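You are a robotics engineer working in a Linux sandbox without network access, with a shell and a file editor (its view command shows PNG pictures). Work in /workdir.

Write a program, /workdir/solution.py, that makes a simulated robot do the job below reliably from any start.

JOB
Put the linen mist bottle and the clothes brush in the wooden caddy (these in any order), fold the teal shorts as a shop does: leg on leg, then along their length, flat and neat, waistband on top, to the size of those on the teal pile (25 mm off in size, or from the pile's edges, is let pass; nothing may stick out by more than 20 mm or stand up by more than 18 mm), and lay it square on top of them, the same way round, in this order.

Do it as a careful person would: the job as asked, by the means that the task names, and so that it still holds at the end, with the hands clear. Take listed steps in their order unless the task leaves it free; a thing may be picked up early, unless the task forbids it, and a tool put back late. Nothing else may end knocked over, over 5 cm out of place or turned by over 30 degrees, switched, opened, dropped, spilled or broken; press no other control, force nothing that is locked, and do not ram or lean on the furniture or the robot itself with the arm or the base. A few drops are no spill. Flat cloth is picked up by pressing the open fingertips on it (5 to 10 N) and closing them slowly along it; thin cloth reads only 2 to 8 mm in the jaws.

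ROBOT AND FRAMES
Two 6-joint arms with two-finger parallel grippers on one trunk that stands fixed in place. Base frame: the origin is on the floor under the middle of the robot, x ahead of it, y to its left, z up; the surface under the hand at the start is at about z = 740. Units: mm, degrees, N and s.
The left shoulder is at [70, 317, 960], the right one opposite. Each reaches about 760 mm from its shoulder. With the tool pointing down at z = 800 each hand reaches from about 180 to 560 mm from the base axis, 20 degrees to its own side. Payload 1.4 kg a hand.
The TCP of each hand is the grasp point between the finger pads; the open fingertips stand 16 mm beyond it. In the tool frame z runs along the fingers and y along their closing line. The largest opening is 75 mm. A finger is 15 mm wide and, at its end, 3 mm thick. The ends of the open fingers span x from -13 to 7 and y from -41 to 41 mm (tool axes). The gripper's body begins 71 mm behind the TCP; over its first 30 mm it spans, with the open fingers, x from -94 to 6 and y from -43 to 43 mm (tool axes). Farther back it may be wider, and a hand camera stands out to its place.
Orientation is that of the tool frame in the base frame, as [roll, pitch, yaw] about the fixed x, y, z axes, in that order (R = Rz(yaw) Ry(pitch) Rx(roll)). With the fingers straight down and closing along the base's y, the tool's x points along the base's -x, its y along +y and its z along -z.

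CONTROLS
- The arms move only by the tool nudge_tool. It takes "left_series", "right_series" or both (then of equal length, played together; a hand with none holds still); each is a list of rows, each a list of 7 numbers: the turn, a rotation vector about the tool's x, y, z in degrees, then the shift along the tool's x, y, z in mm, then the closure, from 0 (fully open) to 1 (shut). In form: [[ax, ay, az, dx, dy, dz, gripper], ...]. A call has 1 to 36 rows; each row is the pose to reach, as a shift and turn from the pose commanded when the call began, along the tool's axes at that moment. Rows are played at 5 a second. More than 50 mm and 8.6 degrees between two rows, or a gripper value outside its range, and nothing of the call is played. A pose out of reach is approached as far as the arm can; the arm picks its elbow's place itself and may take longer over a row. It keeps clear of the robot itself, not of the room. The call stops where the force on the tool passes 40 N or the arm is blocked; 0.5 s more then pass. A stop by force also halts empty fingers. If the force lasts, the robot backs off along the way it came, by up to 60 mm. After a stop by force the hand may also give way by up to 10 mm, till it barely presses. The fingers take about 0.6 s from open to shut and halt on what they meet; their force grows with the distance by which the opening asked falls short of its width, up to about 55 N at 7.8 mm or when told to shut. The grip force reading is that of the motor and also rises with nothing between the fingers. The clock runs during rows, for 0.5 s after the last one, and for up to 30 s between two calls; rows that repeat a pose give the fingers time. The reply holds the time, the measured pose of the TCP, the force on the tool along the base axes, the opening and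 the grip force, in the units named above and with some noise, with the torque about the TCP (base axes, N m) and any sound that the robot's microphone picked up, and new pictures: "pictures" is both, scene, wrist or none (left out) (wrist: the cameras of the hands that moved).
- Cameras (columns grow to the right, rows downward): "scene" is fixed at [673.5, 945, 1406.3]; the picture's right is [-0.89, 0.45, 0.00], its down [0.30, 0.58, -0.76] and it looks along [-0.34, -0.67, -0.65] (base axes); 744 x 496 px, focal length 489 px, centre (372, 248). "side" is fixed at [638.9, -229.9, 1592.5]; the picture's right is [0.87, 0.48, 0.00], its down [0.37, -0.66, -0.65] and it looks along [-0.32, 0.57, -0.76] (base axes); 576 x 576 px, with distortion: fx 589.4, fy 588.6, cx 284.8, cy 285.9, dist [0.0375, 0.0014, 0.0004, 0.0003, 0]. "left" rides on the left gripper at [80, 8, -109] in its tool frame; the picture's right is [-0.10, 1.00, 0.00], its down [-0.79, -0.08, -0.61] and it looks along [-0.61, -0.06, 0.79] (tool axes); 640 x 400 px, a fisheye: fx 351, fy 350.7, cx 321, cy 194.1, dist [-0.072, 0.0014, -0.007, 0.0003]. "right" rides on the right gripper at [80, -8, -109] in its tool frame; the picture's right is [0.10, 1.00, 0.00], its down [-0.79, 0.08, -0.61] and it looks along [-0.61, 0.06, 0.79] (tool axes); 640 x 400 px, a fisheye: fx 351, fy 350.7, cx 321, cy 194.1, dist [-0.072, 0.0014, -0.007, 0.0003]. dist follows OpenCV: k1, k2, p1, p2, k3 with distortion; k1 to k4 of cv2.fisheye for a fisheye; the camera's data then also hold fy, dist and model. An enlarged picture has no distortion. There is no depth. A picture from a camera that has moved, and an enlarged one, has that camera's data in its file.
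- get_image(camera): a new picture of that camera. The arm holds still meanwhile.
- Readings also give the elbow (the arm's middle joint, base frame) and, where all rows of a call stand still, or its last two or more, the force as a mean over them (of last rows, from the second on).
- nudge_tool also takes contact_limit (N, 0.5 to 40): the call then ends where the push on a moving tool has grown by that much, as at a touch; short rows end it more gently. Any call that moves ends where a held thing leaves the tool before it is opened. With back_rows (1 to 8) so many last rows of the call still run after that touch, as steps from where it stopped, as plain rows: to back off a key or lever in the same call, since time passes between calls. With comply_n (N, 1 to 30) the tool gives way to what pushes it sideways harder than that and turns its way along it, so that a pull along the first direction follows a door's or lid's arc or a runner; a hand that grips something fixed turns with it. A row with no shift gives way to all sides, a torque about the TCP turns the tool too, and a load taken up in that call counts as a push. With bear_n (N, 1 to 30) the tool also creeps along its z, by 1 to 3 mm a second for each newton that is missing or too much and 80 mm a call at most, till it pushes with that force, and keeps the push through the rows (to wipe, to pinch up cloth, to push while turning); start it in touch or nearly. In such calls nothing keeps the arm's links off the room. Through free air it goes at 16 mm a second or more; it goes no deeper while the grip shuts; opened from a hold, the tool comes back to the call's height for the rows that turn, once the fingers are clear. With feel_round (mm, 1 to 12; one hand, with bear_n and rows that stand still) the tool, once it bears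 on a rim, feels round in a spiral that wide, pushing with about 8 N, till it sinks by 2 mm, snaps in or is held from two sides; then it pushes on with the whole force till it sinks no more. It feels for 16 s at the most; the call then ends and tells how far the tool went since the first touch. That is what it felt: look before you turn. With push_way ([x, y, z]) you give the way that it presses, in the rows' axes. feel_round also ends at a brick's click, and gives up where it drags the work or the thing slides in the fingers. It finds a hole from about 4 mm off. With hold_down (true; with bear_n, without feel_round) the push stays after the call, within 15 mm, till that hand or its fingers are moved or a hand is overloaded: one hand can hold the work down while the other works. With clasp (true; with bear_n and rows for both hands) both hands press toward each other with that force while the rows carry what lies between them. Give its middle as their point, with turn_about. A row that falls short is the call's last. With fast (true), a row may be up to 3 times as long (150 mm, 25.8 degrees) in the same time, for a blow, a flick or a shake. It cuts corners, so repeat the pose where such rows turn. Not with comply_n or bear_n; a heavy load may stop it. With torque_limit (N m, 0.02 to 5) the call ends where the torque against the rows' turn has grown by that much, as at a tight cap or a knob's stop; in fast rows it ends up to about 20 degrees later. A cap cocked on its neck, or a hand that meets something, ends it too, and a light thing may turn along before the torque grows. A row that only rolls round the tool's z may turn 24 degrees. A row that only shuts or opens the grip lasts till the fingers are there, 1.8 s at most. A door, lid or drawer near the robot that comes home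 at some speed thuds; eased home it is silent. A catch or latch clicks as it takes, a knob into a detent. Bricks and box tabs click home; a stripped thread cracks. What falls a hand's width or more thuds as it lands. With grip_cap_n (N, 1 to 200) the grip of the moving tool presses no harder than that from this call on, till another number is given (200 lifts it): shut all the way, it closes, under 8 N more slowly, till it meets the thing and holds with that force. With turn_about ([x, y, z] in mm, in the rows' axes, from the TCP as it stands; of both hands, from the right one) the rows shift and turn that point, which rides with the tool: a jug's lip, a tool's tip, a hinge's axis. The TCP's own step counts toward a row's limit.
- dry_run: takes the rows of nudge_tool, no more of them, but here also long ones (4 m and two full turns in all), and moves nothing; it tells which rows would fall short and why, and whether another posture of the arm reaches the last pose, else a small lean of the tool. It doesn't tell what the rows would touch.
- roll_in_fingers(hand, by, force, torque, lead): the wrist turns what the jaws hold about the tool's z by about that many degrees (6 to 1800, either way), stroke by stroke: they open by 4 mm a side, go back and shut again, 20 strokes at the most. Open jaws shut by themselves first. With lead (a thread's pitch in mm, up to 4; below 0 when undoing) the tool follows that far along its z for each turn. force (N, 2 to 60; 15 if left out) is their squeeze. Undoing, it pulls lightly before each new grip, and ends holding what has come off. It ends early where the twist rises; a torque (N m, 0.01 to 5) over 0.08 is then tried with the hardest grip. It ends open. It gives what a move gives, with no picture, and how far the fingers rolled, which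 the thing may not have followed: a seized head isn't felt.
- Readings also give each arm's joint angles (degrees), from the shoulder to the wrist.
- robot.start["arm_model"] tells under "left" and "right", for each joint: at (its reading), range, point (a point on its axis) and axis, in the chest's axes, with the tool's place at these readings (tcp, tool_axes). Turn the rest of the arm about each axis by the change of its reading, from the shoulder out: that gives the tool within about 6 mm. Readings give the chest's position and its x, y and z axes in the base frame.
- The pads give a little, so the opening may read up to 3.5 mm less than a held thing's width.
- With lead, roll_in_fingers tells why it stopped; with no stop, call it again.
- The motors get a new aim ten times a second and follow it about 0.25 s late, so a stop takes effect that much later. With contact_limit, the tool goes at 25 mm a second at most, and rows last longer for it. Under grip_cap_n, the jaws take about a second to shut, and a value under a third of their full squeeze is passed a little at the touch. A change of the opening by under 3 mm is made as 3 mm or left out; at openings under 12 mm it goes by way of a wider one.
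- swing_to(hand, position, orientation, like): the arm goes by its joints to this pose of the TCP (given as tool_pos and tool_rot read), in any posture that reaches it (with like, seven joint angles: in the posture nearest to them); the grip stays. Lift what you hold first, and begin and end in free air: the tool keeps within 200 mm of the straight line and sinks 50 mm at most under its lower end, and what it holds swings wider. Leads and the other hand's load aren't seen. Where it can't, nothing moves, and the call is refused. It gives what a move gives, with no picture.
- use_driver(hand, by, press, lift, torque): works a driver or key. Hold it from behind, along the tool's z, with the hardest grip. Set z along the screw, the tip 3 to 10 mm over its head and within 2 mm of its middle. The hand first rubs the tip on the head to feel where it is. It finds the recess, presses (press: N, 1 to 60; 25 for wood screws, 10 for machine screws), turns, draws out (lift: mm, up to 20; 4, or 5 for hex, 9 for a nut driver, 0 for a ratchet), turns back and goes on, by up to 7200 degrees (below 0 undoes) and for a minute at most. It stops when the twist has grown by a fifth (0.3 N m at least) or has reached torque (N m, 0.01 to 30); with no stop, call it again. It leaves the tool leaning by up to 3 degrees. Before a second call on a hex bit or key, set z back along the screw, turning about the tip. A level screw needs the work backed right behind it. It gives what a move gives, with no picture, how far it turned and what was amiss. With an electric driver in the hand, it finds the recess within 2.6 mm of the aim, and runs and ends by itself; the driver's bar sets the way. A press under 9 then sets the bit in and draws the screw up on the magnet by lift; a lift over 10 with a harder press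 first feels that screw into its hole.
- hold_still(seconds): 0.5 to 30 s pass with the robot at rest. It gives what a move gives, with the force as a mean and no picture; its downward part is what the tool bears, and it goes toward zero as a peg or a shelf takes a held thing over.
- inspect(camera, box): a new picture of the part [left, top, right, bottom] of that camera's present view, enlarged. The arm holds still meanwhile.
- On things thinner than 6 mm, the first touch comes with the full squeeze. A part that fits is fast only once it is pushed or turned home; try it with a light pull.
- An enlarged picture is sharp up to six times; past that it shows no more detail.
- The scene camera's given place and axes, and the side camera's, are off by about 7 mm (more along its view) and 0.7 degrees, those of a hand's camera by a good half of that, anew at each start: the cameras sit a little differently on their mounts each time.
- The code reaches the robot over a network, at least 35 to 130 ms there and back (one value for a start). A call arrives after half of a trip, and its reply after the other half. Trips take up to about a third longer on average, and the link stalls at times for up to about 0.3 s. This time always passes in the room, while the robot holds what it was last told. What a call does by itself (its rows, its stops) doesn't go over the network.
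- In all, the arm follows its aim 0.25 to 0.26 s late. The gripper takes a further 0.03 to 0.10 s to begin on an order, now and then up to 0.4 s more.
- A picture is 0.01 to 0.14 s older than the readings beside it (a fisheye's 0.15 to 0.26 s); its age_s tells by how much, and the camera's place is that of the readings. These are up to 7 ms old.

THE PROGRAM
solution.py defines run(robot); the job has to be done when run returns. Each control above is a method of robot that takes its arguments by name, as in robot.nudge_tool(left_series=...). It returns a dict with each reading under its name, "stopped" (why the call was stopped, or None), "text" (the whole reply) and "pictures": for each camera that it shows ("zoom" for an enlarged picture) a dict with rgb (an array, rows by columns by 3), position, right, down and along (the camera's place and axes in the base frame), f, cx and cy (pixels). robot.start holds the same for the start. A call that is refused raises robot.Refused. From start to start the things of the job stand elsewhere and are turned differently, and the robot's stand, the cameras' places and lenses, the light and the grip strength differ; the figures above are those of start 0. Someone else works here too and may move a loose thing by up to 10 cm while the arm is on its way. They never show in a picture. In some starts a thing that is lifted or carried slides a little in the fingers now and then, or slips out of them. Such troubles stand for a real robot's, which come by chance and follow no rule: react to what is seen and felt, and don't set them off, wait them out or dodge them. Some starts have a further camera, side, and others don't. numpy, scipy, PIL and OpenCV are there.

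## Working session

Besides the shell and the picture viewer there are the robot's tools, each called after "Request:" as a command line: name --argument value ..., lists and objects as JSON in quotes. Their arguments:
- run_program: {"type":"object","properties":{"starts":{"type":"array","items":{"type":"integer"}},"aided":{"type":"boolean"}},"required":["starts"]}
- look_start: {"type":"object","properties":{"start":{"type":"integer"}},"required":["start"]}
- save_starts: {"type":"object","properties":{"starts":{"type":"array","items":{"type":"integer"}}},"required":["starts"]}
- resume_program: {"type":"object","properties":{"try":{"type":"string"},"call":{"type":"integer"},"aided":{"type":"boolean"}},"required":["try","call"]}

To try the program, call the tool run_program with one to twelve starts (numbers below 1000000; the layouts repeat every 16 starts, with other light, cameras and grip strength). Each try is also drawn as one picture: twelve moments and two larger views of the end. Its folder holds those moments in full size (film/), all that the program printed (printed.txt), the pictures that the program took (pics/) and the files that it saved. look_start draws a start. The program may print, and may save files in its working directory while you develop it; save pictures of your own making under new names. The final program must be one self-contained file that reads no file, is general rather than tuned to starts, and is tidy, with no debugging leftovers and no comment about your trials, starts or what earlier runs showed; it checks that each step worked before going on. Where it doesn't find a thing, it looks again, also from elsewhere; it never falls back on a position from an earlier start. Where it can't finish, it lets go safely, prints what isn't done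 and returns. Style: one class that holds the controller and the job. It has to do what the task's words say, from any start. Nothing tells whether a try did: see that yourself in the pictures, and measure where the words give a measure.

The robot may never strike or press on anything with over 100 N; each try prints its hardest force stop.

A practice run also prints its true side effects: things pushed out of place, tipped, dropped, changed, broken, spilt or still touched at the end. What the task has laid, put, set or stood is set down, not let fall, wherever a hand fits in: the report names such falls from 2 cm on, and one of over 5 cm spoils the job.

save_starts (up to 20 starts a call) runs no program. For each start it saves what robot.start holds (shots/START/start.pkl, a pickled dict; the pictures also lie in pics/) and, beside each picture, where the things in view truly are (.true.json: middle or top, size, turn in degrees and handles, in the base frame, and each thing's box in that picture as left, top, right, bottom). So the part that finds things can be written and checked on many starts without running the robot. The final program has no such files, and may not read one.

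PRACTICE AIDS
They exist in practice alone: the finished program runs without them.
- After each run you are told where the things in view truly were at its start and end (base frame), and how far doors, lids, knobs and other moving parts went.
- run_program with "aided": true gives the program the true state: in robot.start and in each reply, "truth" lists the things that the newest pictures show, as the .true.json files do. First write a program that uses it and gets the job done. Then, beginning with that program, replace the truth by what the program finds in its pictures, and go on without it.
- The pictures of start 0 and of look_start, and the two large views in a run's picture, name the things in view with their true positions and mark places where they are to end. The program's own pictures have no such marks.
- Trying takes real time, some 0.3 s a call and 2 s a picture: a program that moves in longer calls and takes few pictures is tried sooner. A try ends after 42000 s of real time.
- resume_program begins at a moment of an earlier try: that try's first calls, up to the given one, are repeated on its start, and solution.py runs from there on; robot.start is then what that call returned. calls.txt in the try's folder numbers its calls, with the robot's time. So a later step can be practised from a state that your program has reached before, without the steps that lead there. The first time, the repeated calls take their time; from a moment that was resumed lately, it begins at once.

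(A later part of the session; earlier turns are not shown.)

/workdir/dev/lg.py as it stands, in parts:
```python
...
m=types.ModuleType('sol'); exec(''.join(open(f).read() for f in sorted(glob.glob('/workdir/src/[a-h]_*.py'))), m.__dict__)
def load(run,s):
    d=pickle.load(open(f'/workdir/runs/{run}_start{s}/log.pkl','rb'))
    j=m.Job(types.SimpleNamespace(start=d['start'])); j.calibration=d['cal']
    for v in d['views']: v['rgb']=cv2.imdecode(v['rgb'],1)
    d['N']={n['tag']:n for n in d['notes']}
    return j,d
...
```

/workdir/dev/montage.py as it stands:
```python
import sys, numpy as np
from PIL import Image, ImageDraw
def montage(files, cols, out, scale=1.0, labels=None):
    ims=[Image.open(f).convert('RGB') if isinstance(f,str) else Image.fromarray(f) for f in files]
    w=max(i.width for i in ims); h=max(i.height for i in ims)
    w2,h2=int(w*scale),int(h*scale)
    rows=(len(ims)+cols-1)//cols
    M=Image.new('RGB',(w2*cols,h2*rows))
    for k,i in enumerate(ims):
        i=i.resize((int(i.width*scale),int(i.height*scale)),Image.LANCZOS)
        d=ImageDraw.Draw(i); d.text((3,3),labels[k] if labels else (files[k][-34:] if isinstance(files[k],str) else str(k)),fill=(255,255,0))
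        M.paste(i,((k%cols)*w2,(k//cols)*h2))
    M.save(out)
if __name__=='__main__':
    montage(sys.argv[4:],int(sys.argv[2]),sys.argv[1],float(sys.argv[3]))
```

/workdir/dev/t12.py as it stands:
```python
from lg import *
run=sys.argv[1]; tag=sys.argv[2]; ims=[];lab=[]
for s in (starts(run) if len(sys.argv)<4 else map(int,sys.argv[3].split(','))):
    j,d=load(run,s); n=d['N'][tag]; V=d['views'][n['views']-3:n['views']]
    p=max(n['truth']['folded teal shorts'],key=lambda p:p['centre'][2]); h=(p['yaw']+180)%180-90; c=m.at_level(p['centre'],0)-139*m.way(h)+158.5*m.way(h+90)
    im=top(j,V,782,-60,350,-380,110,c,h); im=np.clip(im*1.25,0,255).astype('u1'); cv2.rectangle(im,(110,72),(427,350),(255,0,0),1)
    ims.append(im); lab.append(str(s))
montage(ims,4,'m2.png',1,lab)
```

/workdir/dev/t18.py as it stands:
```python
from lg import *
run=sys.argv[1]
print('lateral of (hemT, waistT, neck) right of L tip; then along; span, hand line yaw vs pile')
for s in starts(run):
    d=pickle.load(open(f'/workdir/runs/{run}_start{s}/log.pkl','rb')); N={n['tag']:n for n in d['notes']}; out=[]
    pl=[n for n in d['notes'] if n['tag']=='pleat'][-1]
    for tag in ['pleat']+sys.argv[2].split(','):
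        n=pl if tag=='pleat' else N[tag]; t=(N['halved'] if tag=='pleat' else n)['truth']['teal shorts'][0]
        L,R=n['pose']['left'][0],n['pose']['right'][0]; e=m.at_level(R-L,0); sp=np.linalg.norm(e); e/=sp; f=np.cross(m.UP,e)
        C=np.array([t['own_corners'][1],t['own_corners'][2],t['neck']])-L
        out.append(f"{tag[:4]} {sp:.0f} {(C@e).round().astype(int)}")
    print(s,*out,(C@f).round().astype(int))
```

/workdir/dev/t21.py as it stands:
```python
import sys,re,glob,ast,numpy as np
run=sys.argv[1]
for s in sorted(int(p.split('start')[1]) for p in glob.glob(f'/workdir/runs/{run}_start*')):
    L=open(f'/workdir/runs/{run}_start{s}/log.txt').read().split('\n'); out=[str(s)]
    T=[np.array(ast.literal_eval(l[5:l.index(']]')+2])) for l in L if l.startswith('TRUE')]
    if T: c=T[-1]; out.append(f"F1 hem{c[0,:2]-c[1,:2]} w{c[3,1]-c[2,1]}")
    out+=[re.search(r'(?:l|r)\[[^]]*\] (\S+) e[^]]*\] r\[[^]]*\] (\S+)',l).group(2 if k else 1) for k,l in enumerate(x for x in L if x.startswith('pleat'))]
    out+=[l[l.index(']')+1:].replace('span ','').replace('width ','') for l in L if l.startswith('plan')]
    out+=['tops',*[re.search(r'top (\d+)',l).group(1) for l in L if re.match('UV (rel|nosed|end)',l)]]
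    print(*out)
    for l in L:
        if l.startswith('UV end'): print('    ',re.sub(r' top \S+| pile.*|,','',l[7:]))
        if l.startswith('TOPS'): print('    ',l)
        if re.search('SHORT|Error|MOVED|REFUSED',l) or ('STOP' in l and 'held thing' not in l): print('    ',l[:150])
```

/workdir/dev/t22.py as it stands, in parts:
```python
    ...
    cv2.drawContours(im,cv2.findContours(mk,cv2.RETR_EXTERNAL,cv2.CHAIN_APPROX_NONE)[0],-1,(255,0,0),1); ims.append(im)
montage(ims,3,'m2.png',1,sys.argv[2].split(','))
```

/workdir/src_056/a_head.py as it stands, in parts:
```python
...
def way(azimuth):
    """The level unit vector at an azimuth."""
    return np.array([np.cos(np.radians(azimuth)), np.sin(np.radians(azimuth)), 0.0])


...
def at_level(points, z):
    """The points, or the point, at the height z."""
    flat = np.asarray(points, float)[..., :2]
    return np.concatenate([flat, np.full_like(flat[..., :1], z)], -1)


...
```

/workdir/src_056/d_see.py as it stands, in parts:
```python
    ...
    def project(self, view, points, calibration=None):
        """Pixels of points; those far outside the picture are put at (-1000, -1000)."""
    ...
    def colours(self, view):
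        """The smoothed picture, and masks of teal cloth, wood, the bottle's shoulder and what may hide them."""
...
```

Request:
run_program --starts '[0,1,2,3,4,5,7,9,10,12,14]' --aided true

```text
start 0: the program ran to its end; ended at 255 s after 205 calls; force stops 0; side effects: none; picture: runs/057_start0/film.png
truly, at the start (base frame, mm): linen mist bottle middle [353.0, 447.0, 799.0], turned -89.0 degrees; wooden caddy top [592.0, 499.0, 746.0], turned -76.0 degrees; clothes brush middle [378.0, 565.0, 754.0], turned -31.0 degrees; teal shorts middle [458.0, 100.0, 743.0], its own corners (two of the hem, then the upper outer ends) [[220.0, 417.0, 746.0], [220.0, -217.0, 746.0], [700.0, -98.0, 747.0], [699.0, 295.0, 751.0]], the middle of its top edge [700.0, 100.0, 742.0], 100% lying open
truly, at the end (base frame, mm): linen mist bottle middle [353.0, 447.0, 799.0], turned -89.0 degrees; wooden caddy top [592.0, 499.0, 746.0], turned -76.0 degrees; clothes brush middle [378.0, 565.0, 754.0], turned -31.0 degrees; teal shorts middle [545.0, -378.0, 781.0], its own corners (two of the hem, then the upper outer ends) [[599.0, -556.0, 775.0], [587.0, -530.0, 773.0], [669.0, -458.0, 790.0], [688.0, -441.0, 778.0]], the middle of its top edge [701.0, -268.0, 784.0], 30% lying open; folded teal shorts middle [556.0, -411.0, 764.0], turned -100.0 degrees; folded teal shorts middle [550.0, -414.0, 748.0], turned -102.0 degrees; wooden caddy middle [592.0, 499.0, 757.0], turned -76.0 degrees

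start 1: the program ran to its end; ended at 256 s after 205 calls; force stops 0; side effects: none; picture: runs/057_start1/film.png
truly, at the start (base frame, mm): linen mist bottle middle [310.0, 467.0, 799.0], turned -114.0 degrees; wooden caddy top [531.0, 526.0, 746.0], turned -54.0 degrees; clothes brush middle [329.0, 539.0, 754.0], turned -16.0 degrees; teal shorts middle [458.0, 100.0, 743.0], its own corners (two of the hem, then the upper outer ends) [[220.0, 417.0, 746.0], [220.0, -217.0, 746.0], [700.0, -98.0, 747.0], [699.0, 295.0, 751.0]], the middle of its top edge [700.0, 100.0, 742.0], 100% lying open; wooden caddy middle [531.0, 526.0, 757.0], turned -54.0 degrees
truly, at the end (base frame, mm): linen mist bottle middle [310.0, 467.0, 799.0], turned -114.0 degrees; wooden caddy top [531.0, 526.0, 746.0], turned -54.0 degrees; clothes brush middle [329.0, 539.0, 754.0], turned -16.0 degrees; teal shorts middle [457.0, -396.0, 781.0], its own corners (two of the hem, then the upper outer ends) [[561.0, -543.0, 766.0], [548.0, -549.0, 772.0], [606.0, -432.0, 791.0], [612.0, -422.0, 775.0]], the middle of its top edge [573.0, -242.0, 781.0], 29% lying open; folded teal shorts middle [463.0, -418.0, 764.0], turned -80.0 degrees; folded teal shorts middle [460.0, -425.0, 748.0], turned -83.0 degrees; wooden caddy middle [531.0, 526.0, 757.0], turned -54.0 degrees

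start 2: the program ran to its end; ended at 245 s after 205 calls; force stops 0; side effects: none; picture: runs/057_start2/film.png
truly, at the start (base frame, mm): linen mist bottle middle [288.0, 453.0, 799.0], turned -79.0 degrees; wooden caddy top [581.0, 505.0, 746.0], turned -92.0 degrees; clothes brush middle [392.0, 534.0, 754.0], turned 22.0 degrees; teal shorts middle [458.0, 100.0, 743.0], its own corners (two of the hem, then the upper outer ends) [[220.0, 417.0, 746.0], [220.0, -217.0, 746.0], [700.0, -98.0, 747.0], [699.0, 295.0, 751.0]], the middle of its top edge [700.0, 100.0, 742.0], 100% lying open; wooden caddy middle [581.0, 505.0, 757.0], turned -92.0 degrees
truly, at the end (base frame, mm): linen mist bottle middle [288.0, 453.0, 799.0], turned -79.0 degrees; wooden caddy top [581.0, 505.0, 746.0], turned -92.0 degrees; clothes brush middle [392.0, 534.0, 754.0], turned 22.0 degrees; teal shorts middle [404.0, -401.0, 781.0], its own corners (two of the hem, then the upper outer ends) [[481.0, -563.0, 767.0], [468.0, -569.0, 772.0], [547.0, -451.0, 797.0], [554.0, -446.0, 773.0]], the middle of its top edge [538.0, -262.0, 776.0], 29% lying open; folded teal shorts middle [405.0, -412.0, 764.0], turned -85.0 degrees; folded teal shorts middle [399.0, -423.0, 748.0], turned -87.0 degrees; wooden caddy middle [581.0, 505.0, 757.0], turned -92.0 degrees

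start 3: the program ran to its end; ended at 251 s after 205 calls; force stops 0; side effects: none; picture: runs/057_start3/film.png
truly, at the start (base frame, mm): linen mist bottle middle [280.0, 467.0, 799.0], turned -96.0 degrees; wooden caddy top [535.0, 512.0, 746.0], turned -124.0 degrees; clothes brush middle [284.0, 559.0, 754.0], turned 7.0 degrees; teal shorts middle [458.0, 100.0, 743.0], its own corners (two of the hem, then the upper outer ends) [[220.0, 417.0, 746.0], [220.0, -217.0, 746.0], [700.0, -98.0, 747.0], [699.0, 295.0, 751.0]], the middle of its top edge [700.0, 100.0, 742.0], 100% lying open; wooden caddy middle [535.0, 512.0, 757.0], turned -124.0 degrees
truly, at the end (base frame, mm): linen mist bottle middle [280.0, 467.0, 799.0], turned -96.0 degrees; wooden caddy top [535.0, 512.0, 746.0], turned -124.0 degrees; clothes brush middle [284.0, 559.0, 754.0], turned 7.0 degrees; teal shorts middle [563.0, -404.0, 781.0], its own corners (two of the hem, then the upper outer ends) [[657.0, -552.0, 774.0], [645.0, -551.0, 773.0], [709.0, -460.0, 790.0], [708.0, -447.0, 774.0]], the middle of its top edge [693.0, -266.0, 779.0], 28% lying open; folded teal shorts middle [581.0, -428.0, 764.0], turned -83.0 degrees; folded teal shorts middle [577.0, -437.0, 748.0], turned -86.0 degrees; wooden caddy middle [535.0, 512.0, 757.0], turned -124.0 degrees

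start 4: the program ran to its end; ended at 268 s after 205 calls; force stops 0; side effects: none; picture: runs/057_start4/film.png
truly, at the start (base frame, mm): linen mist bottle middle [400.0, 465.0, 799.0], turned -82.0 degrees; wooden caddy top [556.0, 512.0, 746.0], turned -114.0 degrees; clothes brush middle [377.0, 578.0, 754.0], turned 20.0 degrees; teal shorts middle [458.0, 100.0, 743.0], its own corners (two of the hem, then the upper outer ends) [[220.0, 417.0, 746.0], [220.0, -217.0, 746.0], [700.0, -98.0, 747.0], [699.0, 295.0, 751.0]], the middle of its top edge [700.0, 100.0, 742.0], 100% lying open; wooden caddy middle [556.0, 512.0, 757.0], turned -114.0 degrees
truly, at the end (base frame, mm): linen mist bottle middle [400.0, 465.0, 799.0], turned -82.0 degrees; wooden caddy top [556.0, 512.0, 746.0], turned -114.0 degrees; clothes brush middle [377.0, 578.0, 754.0], turned 20.0 degrees; teal shorts middle [556.0, -352.0, 781.0], its own corners (two of the hem, then the upper outer ends) [[675.0, -501.0, 766.0], [660.0, -503.0, 772.0], [711.0, -369.0, 786.0], [710.0, -359.0, 770.0]], the middle of its top edge [654.0, -181.0, 776.0], 31% lying open; folded teal shorts middle [559.0, -382.0, 764.0], turned -76.0 degrees; folded teal shorts middle [556.0, -387.0, 748.0], turned -79.0 degrees; wooden caddy middle [556.0, 512.0, 757.0], turned -114.0 degrees

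start 5: the program ran to its end; ended at 245 s after 205 calls; force stops 0; side effects: none; picture: runs/057_start5/film.png
truly, at the start (base frame, mm): linen mist bottle middle [456.0, 432.0, 799.0], turned -91.0 degrees; wooden caddy top [592.0, 512.0, 746.0], turned -68.0 degrees; clothes brush middle [263.0, 469.0, 754.0], turned -16.0 degrees; teal shorts middle [458.0, 100.0, 743.0], its own corners (two of the hem, then the upper outer ends) [[220.0, 417.0, 746.0], [220.0, -217.0, 746.0], [700.0, -98.0, 747.0], [699.0, 295.0, 751.0]], the middle of its top edge [700.0, 100.0, 742.0], 100% lying open; wooden caddy middle [592.0, 512.0, 757.0], turned -68.0 degrees
truly, at the end (base frame, mm): linen mist bottle middle [450.0, 431.0, 799.0], turned -91.0 degrees; wooden caddy top [592.0, 512.0, 746.0], turned -68.0 degrees; clothes brush middle [263.0, 469.0, 754.0], turned -16.0 degrees; teal shorts middle [500.0, -392.0, 781.0], its own corners (two of the hem, then the upper outer ends) [[547.0, -567.0, 763.0], [537.0, -567.0, 771.0], [635.0, -469.0, 789.0], [636.0, -464.0, 774.0]], the middle of its top edge [656.0, -275.0, 776.0], 29% lying open; folded teal shorts middle [497.0, -414.0, 764.0], turned -99.0 degrees; folded teal shorts middle [491.0, -417.0, 748.0], turned -102.0 degrees; wooden caddy middle [592.0, 512.0, 757.0], turned -68.0 degrees

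start 7: the program ran to its end; ended at 240 s after 205 calls; force stops 0; side effects: none; picture: runs/057_start7/film.png
truly, at the start (base frame, mm): linen mist bottle middle [301.0, 455.0, 799.0], turned -109.0 degrees; wooden caddy top [526.0, 516.0, 746.0], turned -63.0 degrees; clothes brush middle [266.0, 544.0, 754.0], turned -46.0 degrees; teal shorts middle [458.0, 100.0, 743.0], its own corners (two of the hem, then the upper outer ends) [[220.0, 417.0, 746.0], [220.0, -217.0, 746.0], [700.0, -98.0, 747.0], [699.0, 295.0, 751.0]], the middle of its top edge [700.0, 100.0, 742.0], 100% lying open; wooden caddy middle [526.0, 516.0, 757.0], turned -63.0 degrees
truly, at the end (base frame, mm): linen mist bottle middle [301.0, 455.0, 799.0], turned -109.0 degrees; wooden caddy top [526.0, 516.0, 746.0], turned -63.0 degrees; clothes brush middle [266.0, 544.0, 754.0], turned -46.0 degrees; teal shorts middle [432.0, -378.0, 781.0], its own corners (two of the hem, then the upper outer ends) [[473.0, -555.0, 764.0], [462.0, -551.0, 773.0], [564.0, -450.0, 799.0], [570.0, -455.0, 773.0]], the middle of its top edge [597.0, -270.0, 775.0], 29% lying open; folded teal shorts middle [429.0, -401.0, 764.0], turned -100.0 degrees; folded teal shorts middle [423.0, -404.0, 748.0], turned -102.0 degrees; wooden caddy middle [526.0, 516.0, 757.0], turned -63.0 degrees

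start 9: the program ran to its end; ended at 258 s after 206 calls; force stops 0; side effects: none; picture: runs/057_start9/film.png
truly, at the start (base frame, mm): linen mist bottle middle [380.0, 464.0, 799.0], turned -88.0 degrees; wooden caddy top [541.0, 495.0, 746.0], turned -97.0 degrees; clothes brush middle [281.0, 529.0, 754.0], turned -15.0 degrees; teal shorts middle [458.0, 100.0, 743.0], its own corners (two of the hem, then the upper outer ends) [[220.0, 417.0, 746.0], [220.0, -217.0, 746.0], [700.0, -98.0, 747.0], [699.0, 295.0, 751.0]], the middle of its top edge [700.0, 100.0, 742.0], 100% lying open; wooden caddy middle [541.0, 495.0, 757.0], turned -97.0 degrees
truly, at the end (base frame, mm): linen mist bottle middle [380.0, 464.0, 799.0], turned -88.0 degrees; wooden caddy top [541.0, 495.0, 746.0], turned -97.0 degrees; clothes brush middle [281.0, 529.0, 754.0], turned -15.0 degrees; teal shorts middle [454.0, -389.0, 781.0], its own corners (two of the hem, then the upper outer ends) [[572.0, -527.0, 760.0], [560.0, -522.0, 751.0], [599.0, -422.0, 792.0], [599.0, -411.0, 776.0]], the middle of its top edge [553.0, -236.0, 784.0], 29% lying open; folded teal shorts middle [457.0, -409.0, 764.0], turned -78.0 degrees; folded teal shorts middle [455.0, -415.0, 748.0], turned -81.0 degrees; wooden caddy middle [541.0, 495.0, 757.0], turned -97.0 degrees

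start 10: the program ran to its end; ended at 256 s after 205 calls; force stops 0; side effects: none; picture: runs/057_start10/film.png
truly, at the start (base frame, mm): linen mist bottle middle [427.0, 440.0, 799.0], turned -110.0 degrees; wooden caddy top [591.0, 494.0, 746.0], turned -106.0 degrees; clothes brush middle [302.0, 542.0, 754.0], turned -45.0 degrees; teal shorts middle [458.0, 100.0, 743.0], its own corners (two of the hem, then the upper outer ends) [[220.0, 417.0, 746.0], [220.0, -217.0, 746.0], [700.0, -98.0, 747.0], [699.0, 295.0, 751.0]], the middle of its top edge [700.0, 100.0, 742.0], 100% lying open
truly, at the end (base frame, mm): linen mist bottle middle [427.0, 440.0, 799.0], turned -110.0 degrees; wooden caddy top [591.0, 494.0, 746.0], turned -106.0 degrees; clothes brush middle [302.0, 542.0, 754.0], turned -45.0 degrees; teal shorts middle [378.0, -379.0, 781.0], its own corners (two of the hem, then the upper outer ends) [[449.0, -543.0, 774.0], [427.0, -536.0, 774.0], [532.0, -448.0, 794.0], [536.0, -428.0, 778.0]], the middle of its top edge [535.0, -254.0, 787.0], 30% lying open; folded teal shorts middle [401.0, -417.0, 764.0], turned -93.0 degrees; folded teal shorts middle [393.0, -425.0, 748.0], turned -96.0 degrees; wooden caddy middle [591.0, 494.0, 757.0], turned -106.0 degrees

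start 12: the program ran to its end; ended at 260 s after 205 calls; force stops 0; side effects: none; picture: runs/057_start12/film.png
truly, at the start (base frame, mm): linen mist bottle middle [367.0, 458.0, 799.0], turned -115.0 degrees; wooden caddy top [535.0, 533.0, 746.0], turned -56.0 degrees; clothes brush middle [363.0, 571.0, 754.0], turned -24.0 degrees; teal shorts middle [458.0, 100.0, 743.0], its own corners (two of the hem, then the upper outer ends) [[220.0, 417.0, 746.0], [220.0, -217.0, 746.0], [700.0, -98.0, 747.0], [699.0, 295.0, 751.0]], the middle of its top edge [700.0, 100.0, 742.0], 100% lying open; wooden caddy middle [535.0, 533.0, 757.0], turned -56.0 degrees
truly, at the end (base frame, mm): linen mist bottle middle [367.0, 458.0, 799.0], turned -115.0 degrees; wooden caddy top [535.0, 533.0, 746.0], turned -56.0 degrees; clothes brush middle [363.0, 571.0, 754.0], turned -24.0 degrees; teal shorts middle [505.0, -360.0, 781.0], its own corners (two of the hem, then the upper outer ends) [[611.0, -508.0, 773.0], [576.0, -487.0, 773.0], [659.0, -407.0, 792.0], [660.0, -398.0, 776.0]], the middle of its top edge [634.0, -214.0, 780.0], 30% lying open; folded teal shorts middle [528.0, -382.0, 764.0], turned -83.0 degrees; folded teal shorts middle [523.0, -391.0, 748.0], turned -86.0 degrees; wooden caddy middle [535.0, 533.0, 757.0], turned -56.0 degrees

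start 14: the program ran to its end; ended at 257 s after 205 calls; force stops 0; side effects: none; picture: runs/057_start14/film.png
truly, at the start (base frame, mm): linen mist bottle middle [365.0, 466.0, 799.0], turned -116.0 degrees; wooden caddy top [563.0, 515.0, 746.0], turned -88.0 degrees; clothes brush middle [352.0, 582.0, 754.0], turned 23.0 degrees; teal shorts middle [458.0, 100.0, 743.0], its own corners (two of the hem, then the upper outer ends) [[220.0, 417.0, 746.0], [220.0, -217.0, 746.0], [700.0, -98.0, 747.0], [699.0, 295.0, 751.0]], the middle of its top edge [700.0, 100.0, 742.0], 100% lying open; wooden caddy middle [563.0, 515.0, 757.0], turned -88.0 degrees
truly, at the end (base frame, mm): linen mist bottle middle [365.0, 466.0, 799.0], turned -116.0 degrees; wooden caddy top [563.0, 515.0, 746.0], turned -88.0 degrees; clothes brush middle [352.0, 582.0, 754.0], turned 23.0 degrees; teal shorts middle [551.0, -368.0, 782.0], its own corners (two of the hem, then the upper outer ends) [[594.0, -537.0, 773.0], [573.0, -525.0, 774.0], [668.0, -477.0, 786.0], [662.0, -470.0, 775.0]], the middle of its top edge [722.0, -293.0, 776.0], 28% lying open; folded teal shorts middle [564.0, -398.0, 764.0], turned -108.0 degrees; folded teal shorts middle [564.0, -397.0, 748.0], turned -110.0 degrees; wooden caddy middle [563.0, 515.0, 757.0], turned -88.0 degrees
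```

```bash
cd /workdir; python3 dev/t21.py 057; cd dev; python3 t18.py 057 hang2,laid2,swung,turned; sed -i 's/montage(ims,3,/montage(ims,4,/' t12.py; python3 t12.py 057 end
```

```text
0 F1 hem[-4  4] w10 7.8/46 4.9/55  -8.8 39 270 226 272 tops 807 801
     TOPS 7 4 3 2 2 2 2 2 3 3 3 3 2 1 1 1
     hem [207 -294 775] [190 -270 773] waist [258 -185 790] [274 -165 778] neck [257 8 784] C [3 -7 786] [-6 -258 770] [207 -294 775] [257 8 784]
1 F1 hem[-8  6] w0 8.0/38 6.6/33  11.0 41 290 225 271 tops 808 802
     TOPS 7 5 5 5 4 4 4 4 4 4 4 4 2 2 2 2
     hem [214 -299 766] [200 -302 772] waist [277 -197 791] [285 -188 775] neck [278 -4 781] C [278 -4 781] [19 -9 786] [9 -262 771] [214 -299 766]
2 F1 hem[-7  9] w5 6.7/53 6.2/53  5.9 36 290 230 278 tops 810 805
     TOPS 10 8 5 5 5 5 5 5 5 5 5 5 4 5 5 5
     hem [202 -316 767] [188 -320 772] waist [277 -210 797] [284 -205 773] neck [285 -21 776] C [285 -21 776] [27 -16 784] [3 -270 773] [202 -316 767]
3 F1 hem[-1  2] w10 8.6/58 6.4/32  7.9 44 290 228 272 tops 807 801
     TOPS 6 4 4 3 1 1 1 1 1 1 1 1 1 1 1 1
     hem [199 -291 774] [188 -288 773] waist [262 -206 790] [263 -193 774] neck [270 -11 779] C [270 -11 779] [14 -1 779] [-5 -258 779] [199 -291 774]
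4 F1 hem[-2  1] w11 8.4/49 6.5/36  14.9 45 290 224 271 tops 804 799
     TOPS 4 3 -1 -1 -1 -1 -1 -1 -1 -1 -1 -1 -1 -1 -2 -1
     hem [223 -302 766] [208 -300 772] waist [290 -183 786] [291 -173 770] neck [280 14 776] C [280 14 776] [28 1 788] [17 -264 777] [223 -302 766]
5 F1 hem[-9  3] w2 8.7/37 6.6/31  -8.1 34 290 228 274 tops 806 803
     TOPS 6 3 2 2 2 2 3 3 3 3 3 2 3 3 3 3
     hem [212 -302 763] [202 -303 771] waist [284 -191 789] [284 -186 774] neck [274 4 776] C [18 -12 784] [11 -266 774] [212 -302 763] [274 4 776]
7 F1 hem[-6  1] w0 9.5/40 5.4/57  -9.9 20 290 227 274 tops 808 803
     TOPS 7 7 8 8 9 9 9 9 9 9 9 9 9 9 9 3
     hem [209 -303 764] [198 -300 773] waist [280 -183 799] [287 -187 773] neck [282 0 775] C [25 -8 780] [12 -261 773] [209 -303 764] [282 0 775]
9 F1 hem[-1  3] w14 8.3/31 7.0/34  12.6 43 290 232 275 tops 806 805
     TOPS 6 7 7 7 7 7 7 8 8 8 8 5 4 5 5 5
     hem [227 -298 760] [216 -290 751] waist [275 -201 792] [277 -190 776] neck [269 -9 784] C [269 -9 784] [17 -13 782] [20 -273 772] [227 -298 760]
10 F1 hem[-5  6] w13 8.2/38 6.8/30  -3.2 27 290 228 274 tops 818 799
     TOPS 18 17 14 11 10 6 -1 -1 -1 -1 -1 -1 -1 -1 -1 -1
     hem [194 -282 774] [171 -276 774] waist [271 -183 794] [274 -162 778] neck [264 11 787] C [264 11 787] [-10 -3 778] [-8 -262 781] [194 -282 774]
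12 F1 hem[-10  10] w0 8.6/55 6.6/26  7.7 38 290 228 273 tops 818 801
     TOPS 18 18 17 17 16 9 1 1 1 0 0 0 1 1 1 1
     hem [206 -294 773] [174 -269 773] waist [266 -199 792] [268 -190 776] neck [265 -5 780] C [265 -5 780] [6 -5 784] [-9 -267 771] [206 -294 773]
14 F1 hem[-12   6] w-1 8.7/45 6.6/38  -16.6 40 230 226 274 tops 814 805
     TOPS 13 11 8 6 6 6 6 6 6 6 6 6 5 5 5 5
     hem [210 -281 773] [187 -277 774] waist [262 -201 786] [254 -197 775] neck [257 -10 776] C [0 -15 788] [1 -268 782] [210 -281 773] [257 -10 776]
lateral of (hemT, waistT, neck) right of L tip; then along; span, hand line yaw vs pile
0 plea 208 [287 143 -52] hang 215 [256 159  -2] laid 218 [230 165 -27] swun 219 [237 148 -44] turn 219 [243 157 -35] [161 244 231]
1 plea 207 [285 145 -46] hang 215 [272 172  -6] laid 215 [246 169 -17] swun 216 [272 161 -31] turn 216 [275 166 -26] [156 245 238]
2 plea 212 [290 146 -49] hang 215 [279 167 -10] laid 224 [259 174 -12] swun 221 [284 171 -18] turn 221 [286 176 -14] [152 247 246]
3 plea 210 [287 146 -49] hang 225 [270 204  28] laid 224 [246 190   1] swun 214 [254 167 -26] turn 214 [262 176 -16] [157 232 235]
4 plea 206 [279 139 -57] hang 212 [272 171  -8] laid 218 [276 164 -24] swun 218 [275 154 -40] turn 218 [279 160 -35] [164 252 242]
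5 plea 210 [290 144 -50] hang 217 [286 191   5] laid 219 [241 177 -11] swun 219 [277 163 -30] turn 219 [280 167 -25] [160 246 238]
7 plea 209 [288 135 -57] hang 210 [273 164   5] laid 213 [268 159 -20] swun 215 [269 148 -32] turn 214 [270 149 -31] [159 242 241]
9 plea 215 [290 155 -42] hang 224 [278 193   9] laid 221 [253 175  -9] swun 221 [259 169 -22] turn 221 [264 173 -17] [171 236 230]
10 plea 208 [290 133 -63] hang 223 [272 153 -33] laid 219 [263 148 -43] swun 220 [238 134 -59] turn 220 [247 148 -45] [148 253 229]
12 plea 208 [294 141 -50] hang 217 [264 163 -15] laid 213 [245 163 -29] swun 216 [230 152 -40] turn 216 [239 165 -27] [148 243 231]
14 plea 209 [288 136 -54] hang 203 [259 193  10] laid 210 [248 175 -14] swun 212 [238 157 -36] turn 211 [244 166 -26] [158 235 227]
```

View /workdir/dev/m2.png

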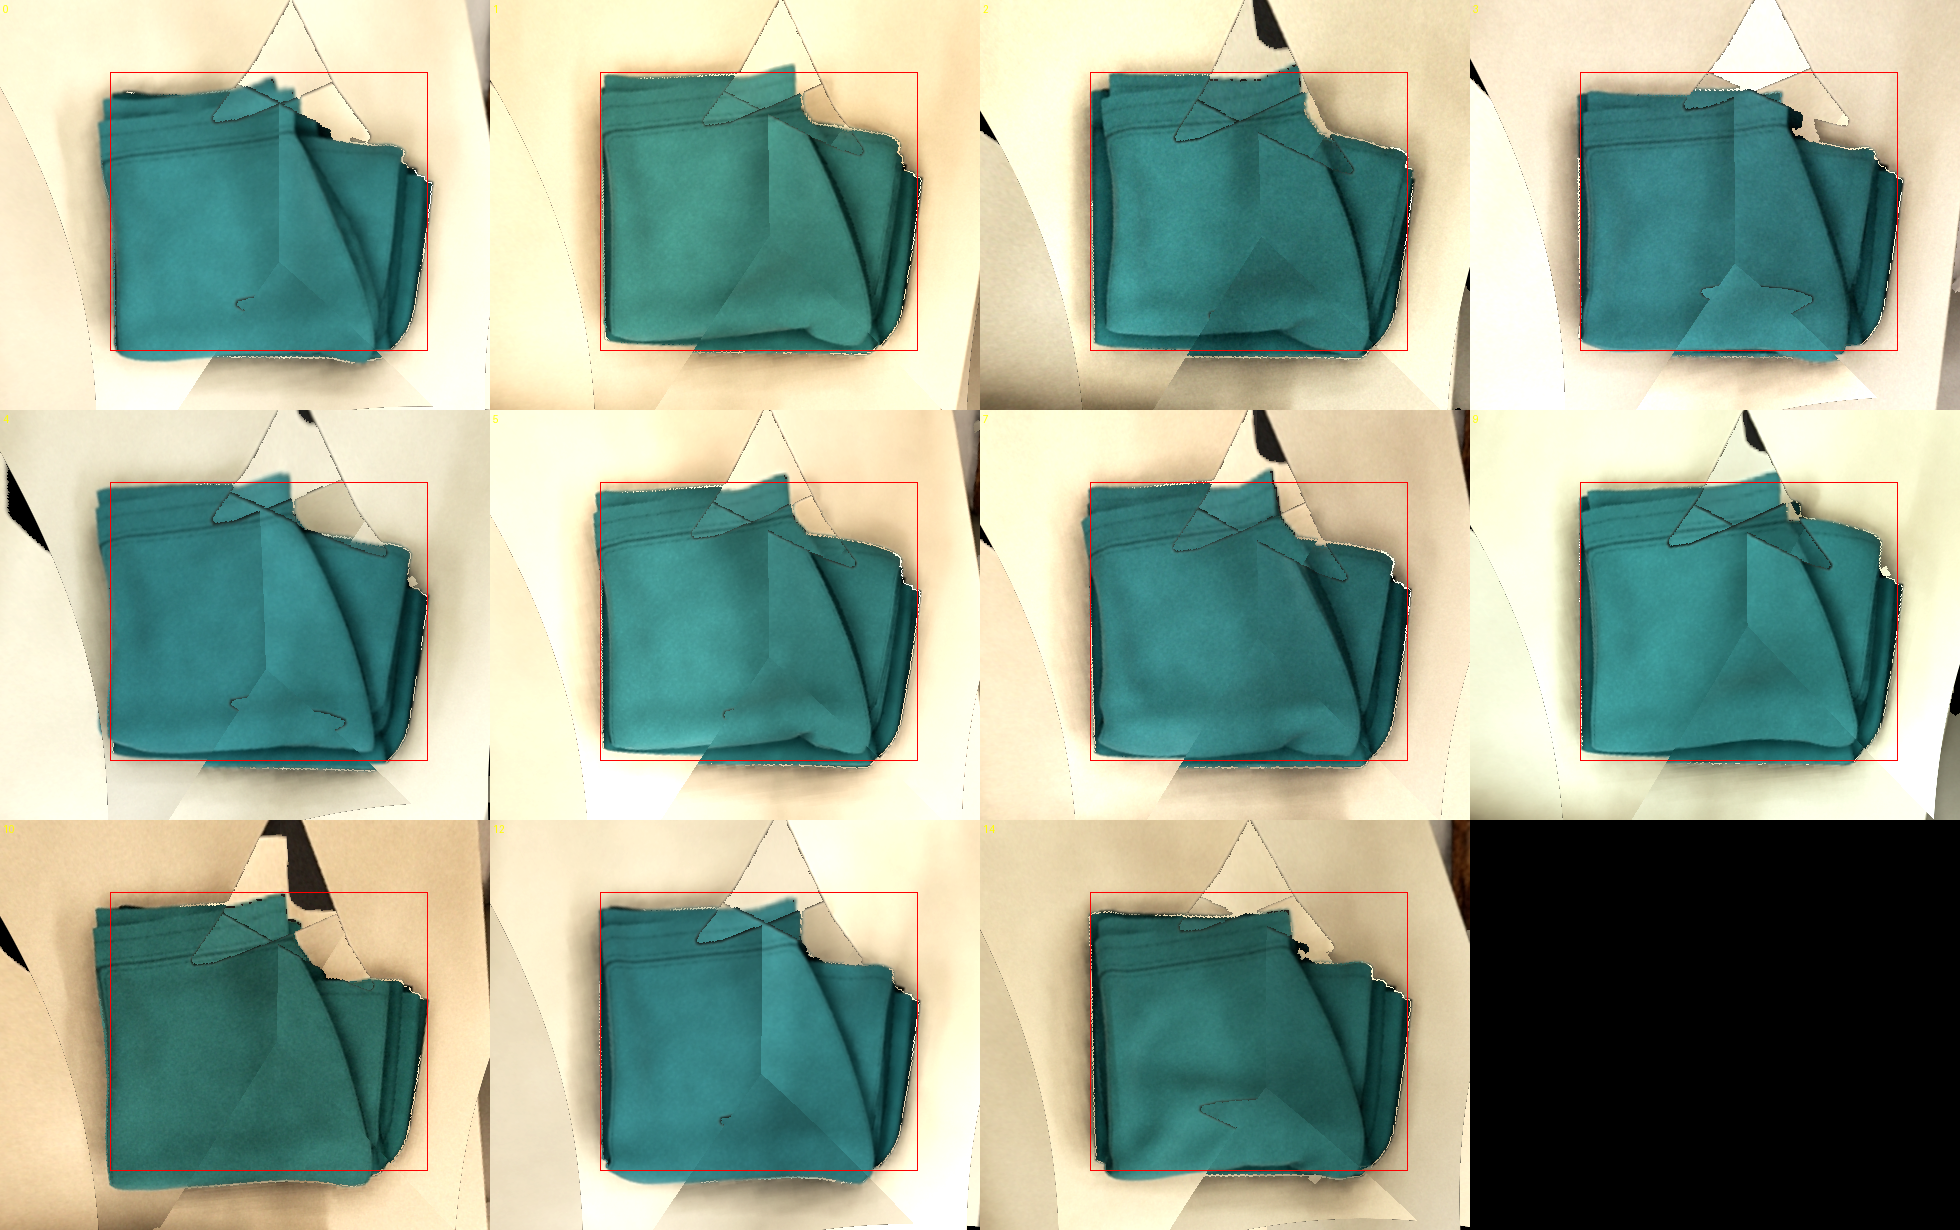

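```bash
cd /workdir/dev; cat > t23.py <<'E'
from lg import *
from scipy import ndimage as nd
run=sys.argv[1]; ims=[];lab=[]
for s in map(int,sys.argv[2].split(',')):
    j,d=load(run,s); n=d['N']['end']; V=d['views'][n['views']-3:n['views']]
    p=max(n['truth']['folded teal shorts'],key=lambda p:p['centre'][2]); h=(p['yaw']+180)%180-90; c=m.at_level(p['centre'],0)-139*m.way(h)+158.5*m.way(h+90)
    X,Y=np.meshgrid(np.arange(310,-30,-1.),np.arange(30,-340,-1.),indexing='ij'); G=c+X[...,None]*m.way(h)+Y[...,None]*m.way(h+90)
    H=[]
    for v in V:
        g=np.log(v['rgb'].astype('f4')[...,1:].sum(-1)+10); t=j.colours(v)['teal'][0]; H.append((np.clip(nd.gaussian_filter(g,1)-nd.gaussian_filter(g,4),-.02,.02)*nd.binary_erosion(t,iterations=4)).astype('f4'))
    Z=np.arange(760,822,1.5); S=[]
    for z in Z:
        G[...,2]=z; W=[cv2.remap(hh,j.project(v,G),None,cv2.INTER_LINEAR) for hh,v in zip(H,V)]; B=lambda a:cv2.GaussianBlur(a,(0,0),6)
        S.append(sum(B(W[a]*W[b])/np.sqrt(B(W[a]**2)*B(W[b]**2)+1e-12) for a,b in ((0,1),(0,2),(1,2))))
    S=np.array(S); D=Z[S.argmax(0)]; im=cv2.applyColorMap(np.clip((D-765)*255/45,0,255).astype('u1'),cv2.COLORMAP_JET)[...,::-1].copy(); im[S.max(0)<.5]=0
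    ims.append(im); lab.append(f"{s} top {n['truth']['teal shorts'][0]['top_z']}")
montage(ims,3,'m2.png',1,lab)
E
python3 t23.py 057 1,2,4,7,9,14
```

```text
(no output)
```

View /workdir/dev/m2.png

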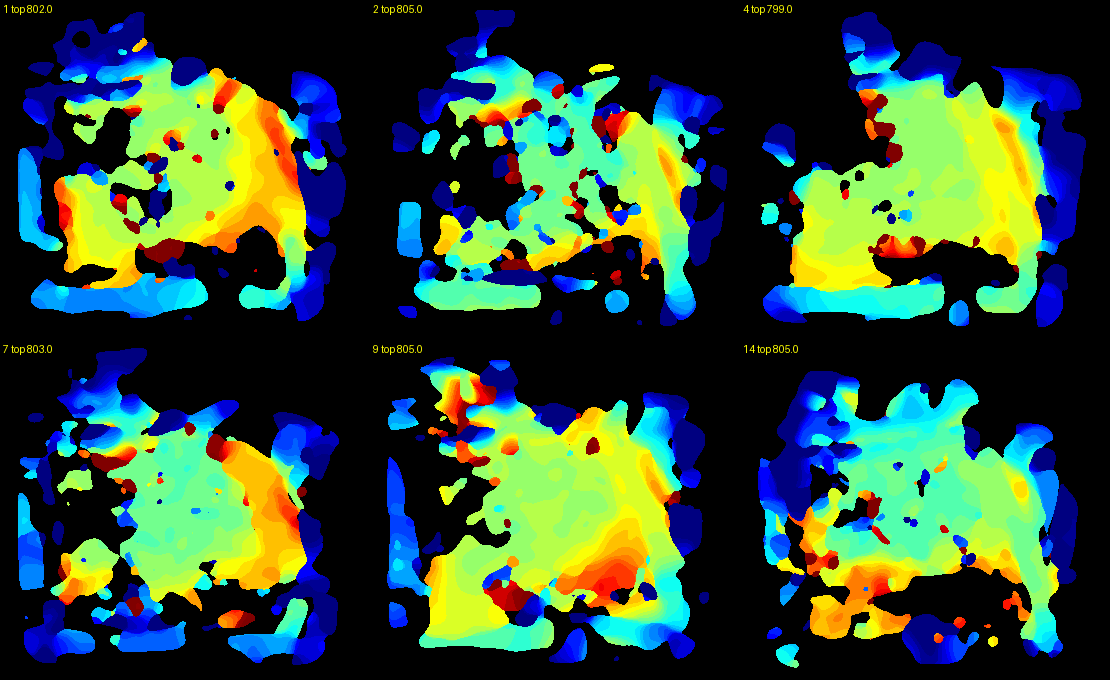

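```bash
cd /workdir; grep -l "bottle" runs/*/log.txt | sed 's/runs.//;s/.log.txt//' | tr '\n' ' '; echo; grep -E "MOVED" runs/*/log.txt | grep -v "MOVED.*folded" | sed 's/runs.//;s/.log.txt//' | awk '{k=$1 $4 $5; if(c[k]++<2) print}' | cut -c1-130 | grep -E "^04[12]|^039|^040" | head -40; grep -E "MOVED.*folded" runs/*/log.txt | cut -c1-140 | head -5; grep -E "held thing" runs/04[12]*/log.txt | cut -c1-120
```

```text
035_start2 035_start4 038_start14 038_start2 039_start14 039_start2 040_start14 040_start2 041_start18 041_start19 041_start20 041_start21 041_start23 041_start24 041_start26 041_start31 042_start32 042_start33 042_start34 042_start36 042_start37 042_start46 
039_start14:  MOVED 40 linen mist bottle [365. 466. 799.] [360. 464. 844.] -116.0 1
039_start14:  MOVED 42 linen mist bottle [360. 464. 844.] [611. 547. 850.] -120.0 0
039_start14:  MOVED 65 clothes brush [352. 582. 754.] [351. 581. 801.] 22.0 0
039_start14:  MOVED 67 clothes brush [351. 581. 801.] [570. 493. 812.] 1.0 1
040_start14:  MOVED 58 linen mist bottle [365. 466. 799.] [361. 463. 844.] -116.0 1
040_start14:  MOVED 61 linen mist bottle [361. 463. 844.] [598. 542. 848.] -121.0 1
040_start14:  MOVED 93 clothes brush [352. 582. 754.] [351. 581. 801.] 22.0 0
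040_start14:  MOVED 97 clothes brush [351. 581. 801.] [401. 563. 754.] 24.0 0
040_start2:  MOVED 59 linen mist bottle [288. 453. 799.] [284. 450. 849.] -79.0 0
040_start2:  MOVED 62 linen mist bottle [284. 450. 849.] [607. 525. 856.] -61.0 0
040_start2:  MOVED 104 clothes brush [392. 534. 754.] [586. 480. 760.] -23.0 0
041_start18:  MOVED 59 linen mist bottle [288. 453. 799.] [284. 451. 846.] -78.0 1
041_start18:  MOVED 62 linen mist bottle [284. 451. 846.] [619. 530. 854.] -61.0 1
041_start18:  MOVED 94 clothes brush [392. 534. 754.] [389. 533. 800.] 22.0 0
041_start18:  MOVED 97 clothes brush [389. 533. 800.] [582. 484. 807.] -1.0 0
041_start19:  MOVED 58 linen mist bottle [280. 467. 799.] [280. 466. 846.] -96.0 0
041_start19:  MOVED 61 linen mist bottle [280. 466. 846.] [513. 556. 853.] -104.0 0
041_start19:  MOVED 93 clothes brush [284. 559. 754.] [284. 554. 802.] 6.0 0
041_start19:  MOVED 96 clothes brush [284. 554. 802.] [561. 484. 804.] 53.0 2
041_start20:  MOVED 58 linen mist bottle [400. 465. 799.] [398. 464. 844.] -82.0 0
041_start20:  MOVED 61 linen mist bottle [398. 464. 844.] [528. 553. 848.] -80.0 0
041_start20:  MOVED 93 clothes brush [377. 578. 754.] [376. 574. 800.] 17.0 1
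041_start20:  MOVED 96 wooden caddy [556. 512. 746.] [568. 513. 746.] -115.0 None
041_start20:  MOVED 96 clothes brush [376. 574. 800.] [581. 495. 807.] 64.0 1
041_start20:  MOVED 101 wooden caddy [568. 513. 746.] [581. 516. 746.] -116.0 None
041_start21:  MOVED 58 linen mist bottle [456. 432. 799.] [453. 432. 843.] -90.0 1
041_start21:  MOVED 61 linen mist bottle [453. 432. 843.] [614. 553. 846.] -81.0 0
041_start21:  MOVED 105 clothes brush [263. 469. 754.] [262. 469. 802.] -17.0 0
041_start21:  MOVED 108 clothes brush [262. 469. 802.] [593. 482. 807.] 22.0 1
041_start23:  MOVED 58 linen mist bottle [301. 455. 799.] [300. 454. 846.] -109.0 0
041_start23:  MOVED 61 linen mist bottle [300. 454. 846.] [546. 565. 852.] -113.0 0
041_start23:  MOVED 135 clothes brush [272. 545. 754.] [328. 495. 754.] -10.0 0
041_start23:  MOVED 153 clothes brush [328. 495. 754.] [327. 494. 801.] -13.0 0
041_start24:  MOVED 58 linen mist bottle [395. 433. 799.] [393. 433. 844.] -83.0 1
041_start24:  MOVED 61 linen mist bottle [393. 433. 844.] [621. 512. 846.] -81.0 1
041_start24:  MOVED 126 clothes brush [327. 580. 754.] [327. 579. 799.] -55.0 0
041_start24:  MOVED 129 clothes brush [327. 579. 799.] [600. 435. 807.] 21.0 2
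041_start26:  MOVED 58 linen mist bottle [427. 440. 799.] [424. 437. 845.] -110.0 1
041_start26:  MOVED 61 linen mist bottle [424. 437. 845.] [633. 513. 850.] -110.0 0
041_start26:  MOVED 98 clothes brush [302. 542. 754.] [275. 630. 754.] -45.0 0
runs/042_start46/log.txt:  MOVED 206 folded teal shorts [ 564. -398.  764.] [ 561. -406.  764.] -104.0 0
runs/041_start23/log.txt:  STOP 108 before stopped in row 3 (left hand): the held thing left the tool; 
runs/041_start24/log.txt:  STOP 101 before stopped in row 3 (left hand): the held thing left the tool; 
runs/042_start33/log.txt:  STOP 197 pile stopped in row 7 (left hand): the held thing left the tool; 
runs/042_start33/log.txt:  STOP 202 edges stopped in row 4 (right hand): the held thing left the tool;
runs/042_start36/log.txt:  STOP 197 pile stopped in row 7 (left hand): the held thing left the tool; 
runs/042_start37/log.txt:  STOP 198 pile stopped in row 7 (left hand): the held thing left the tool; 
```

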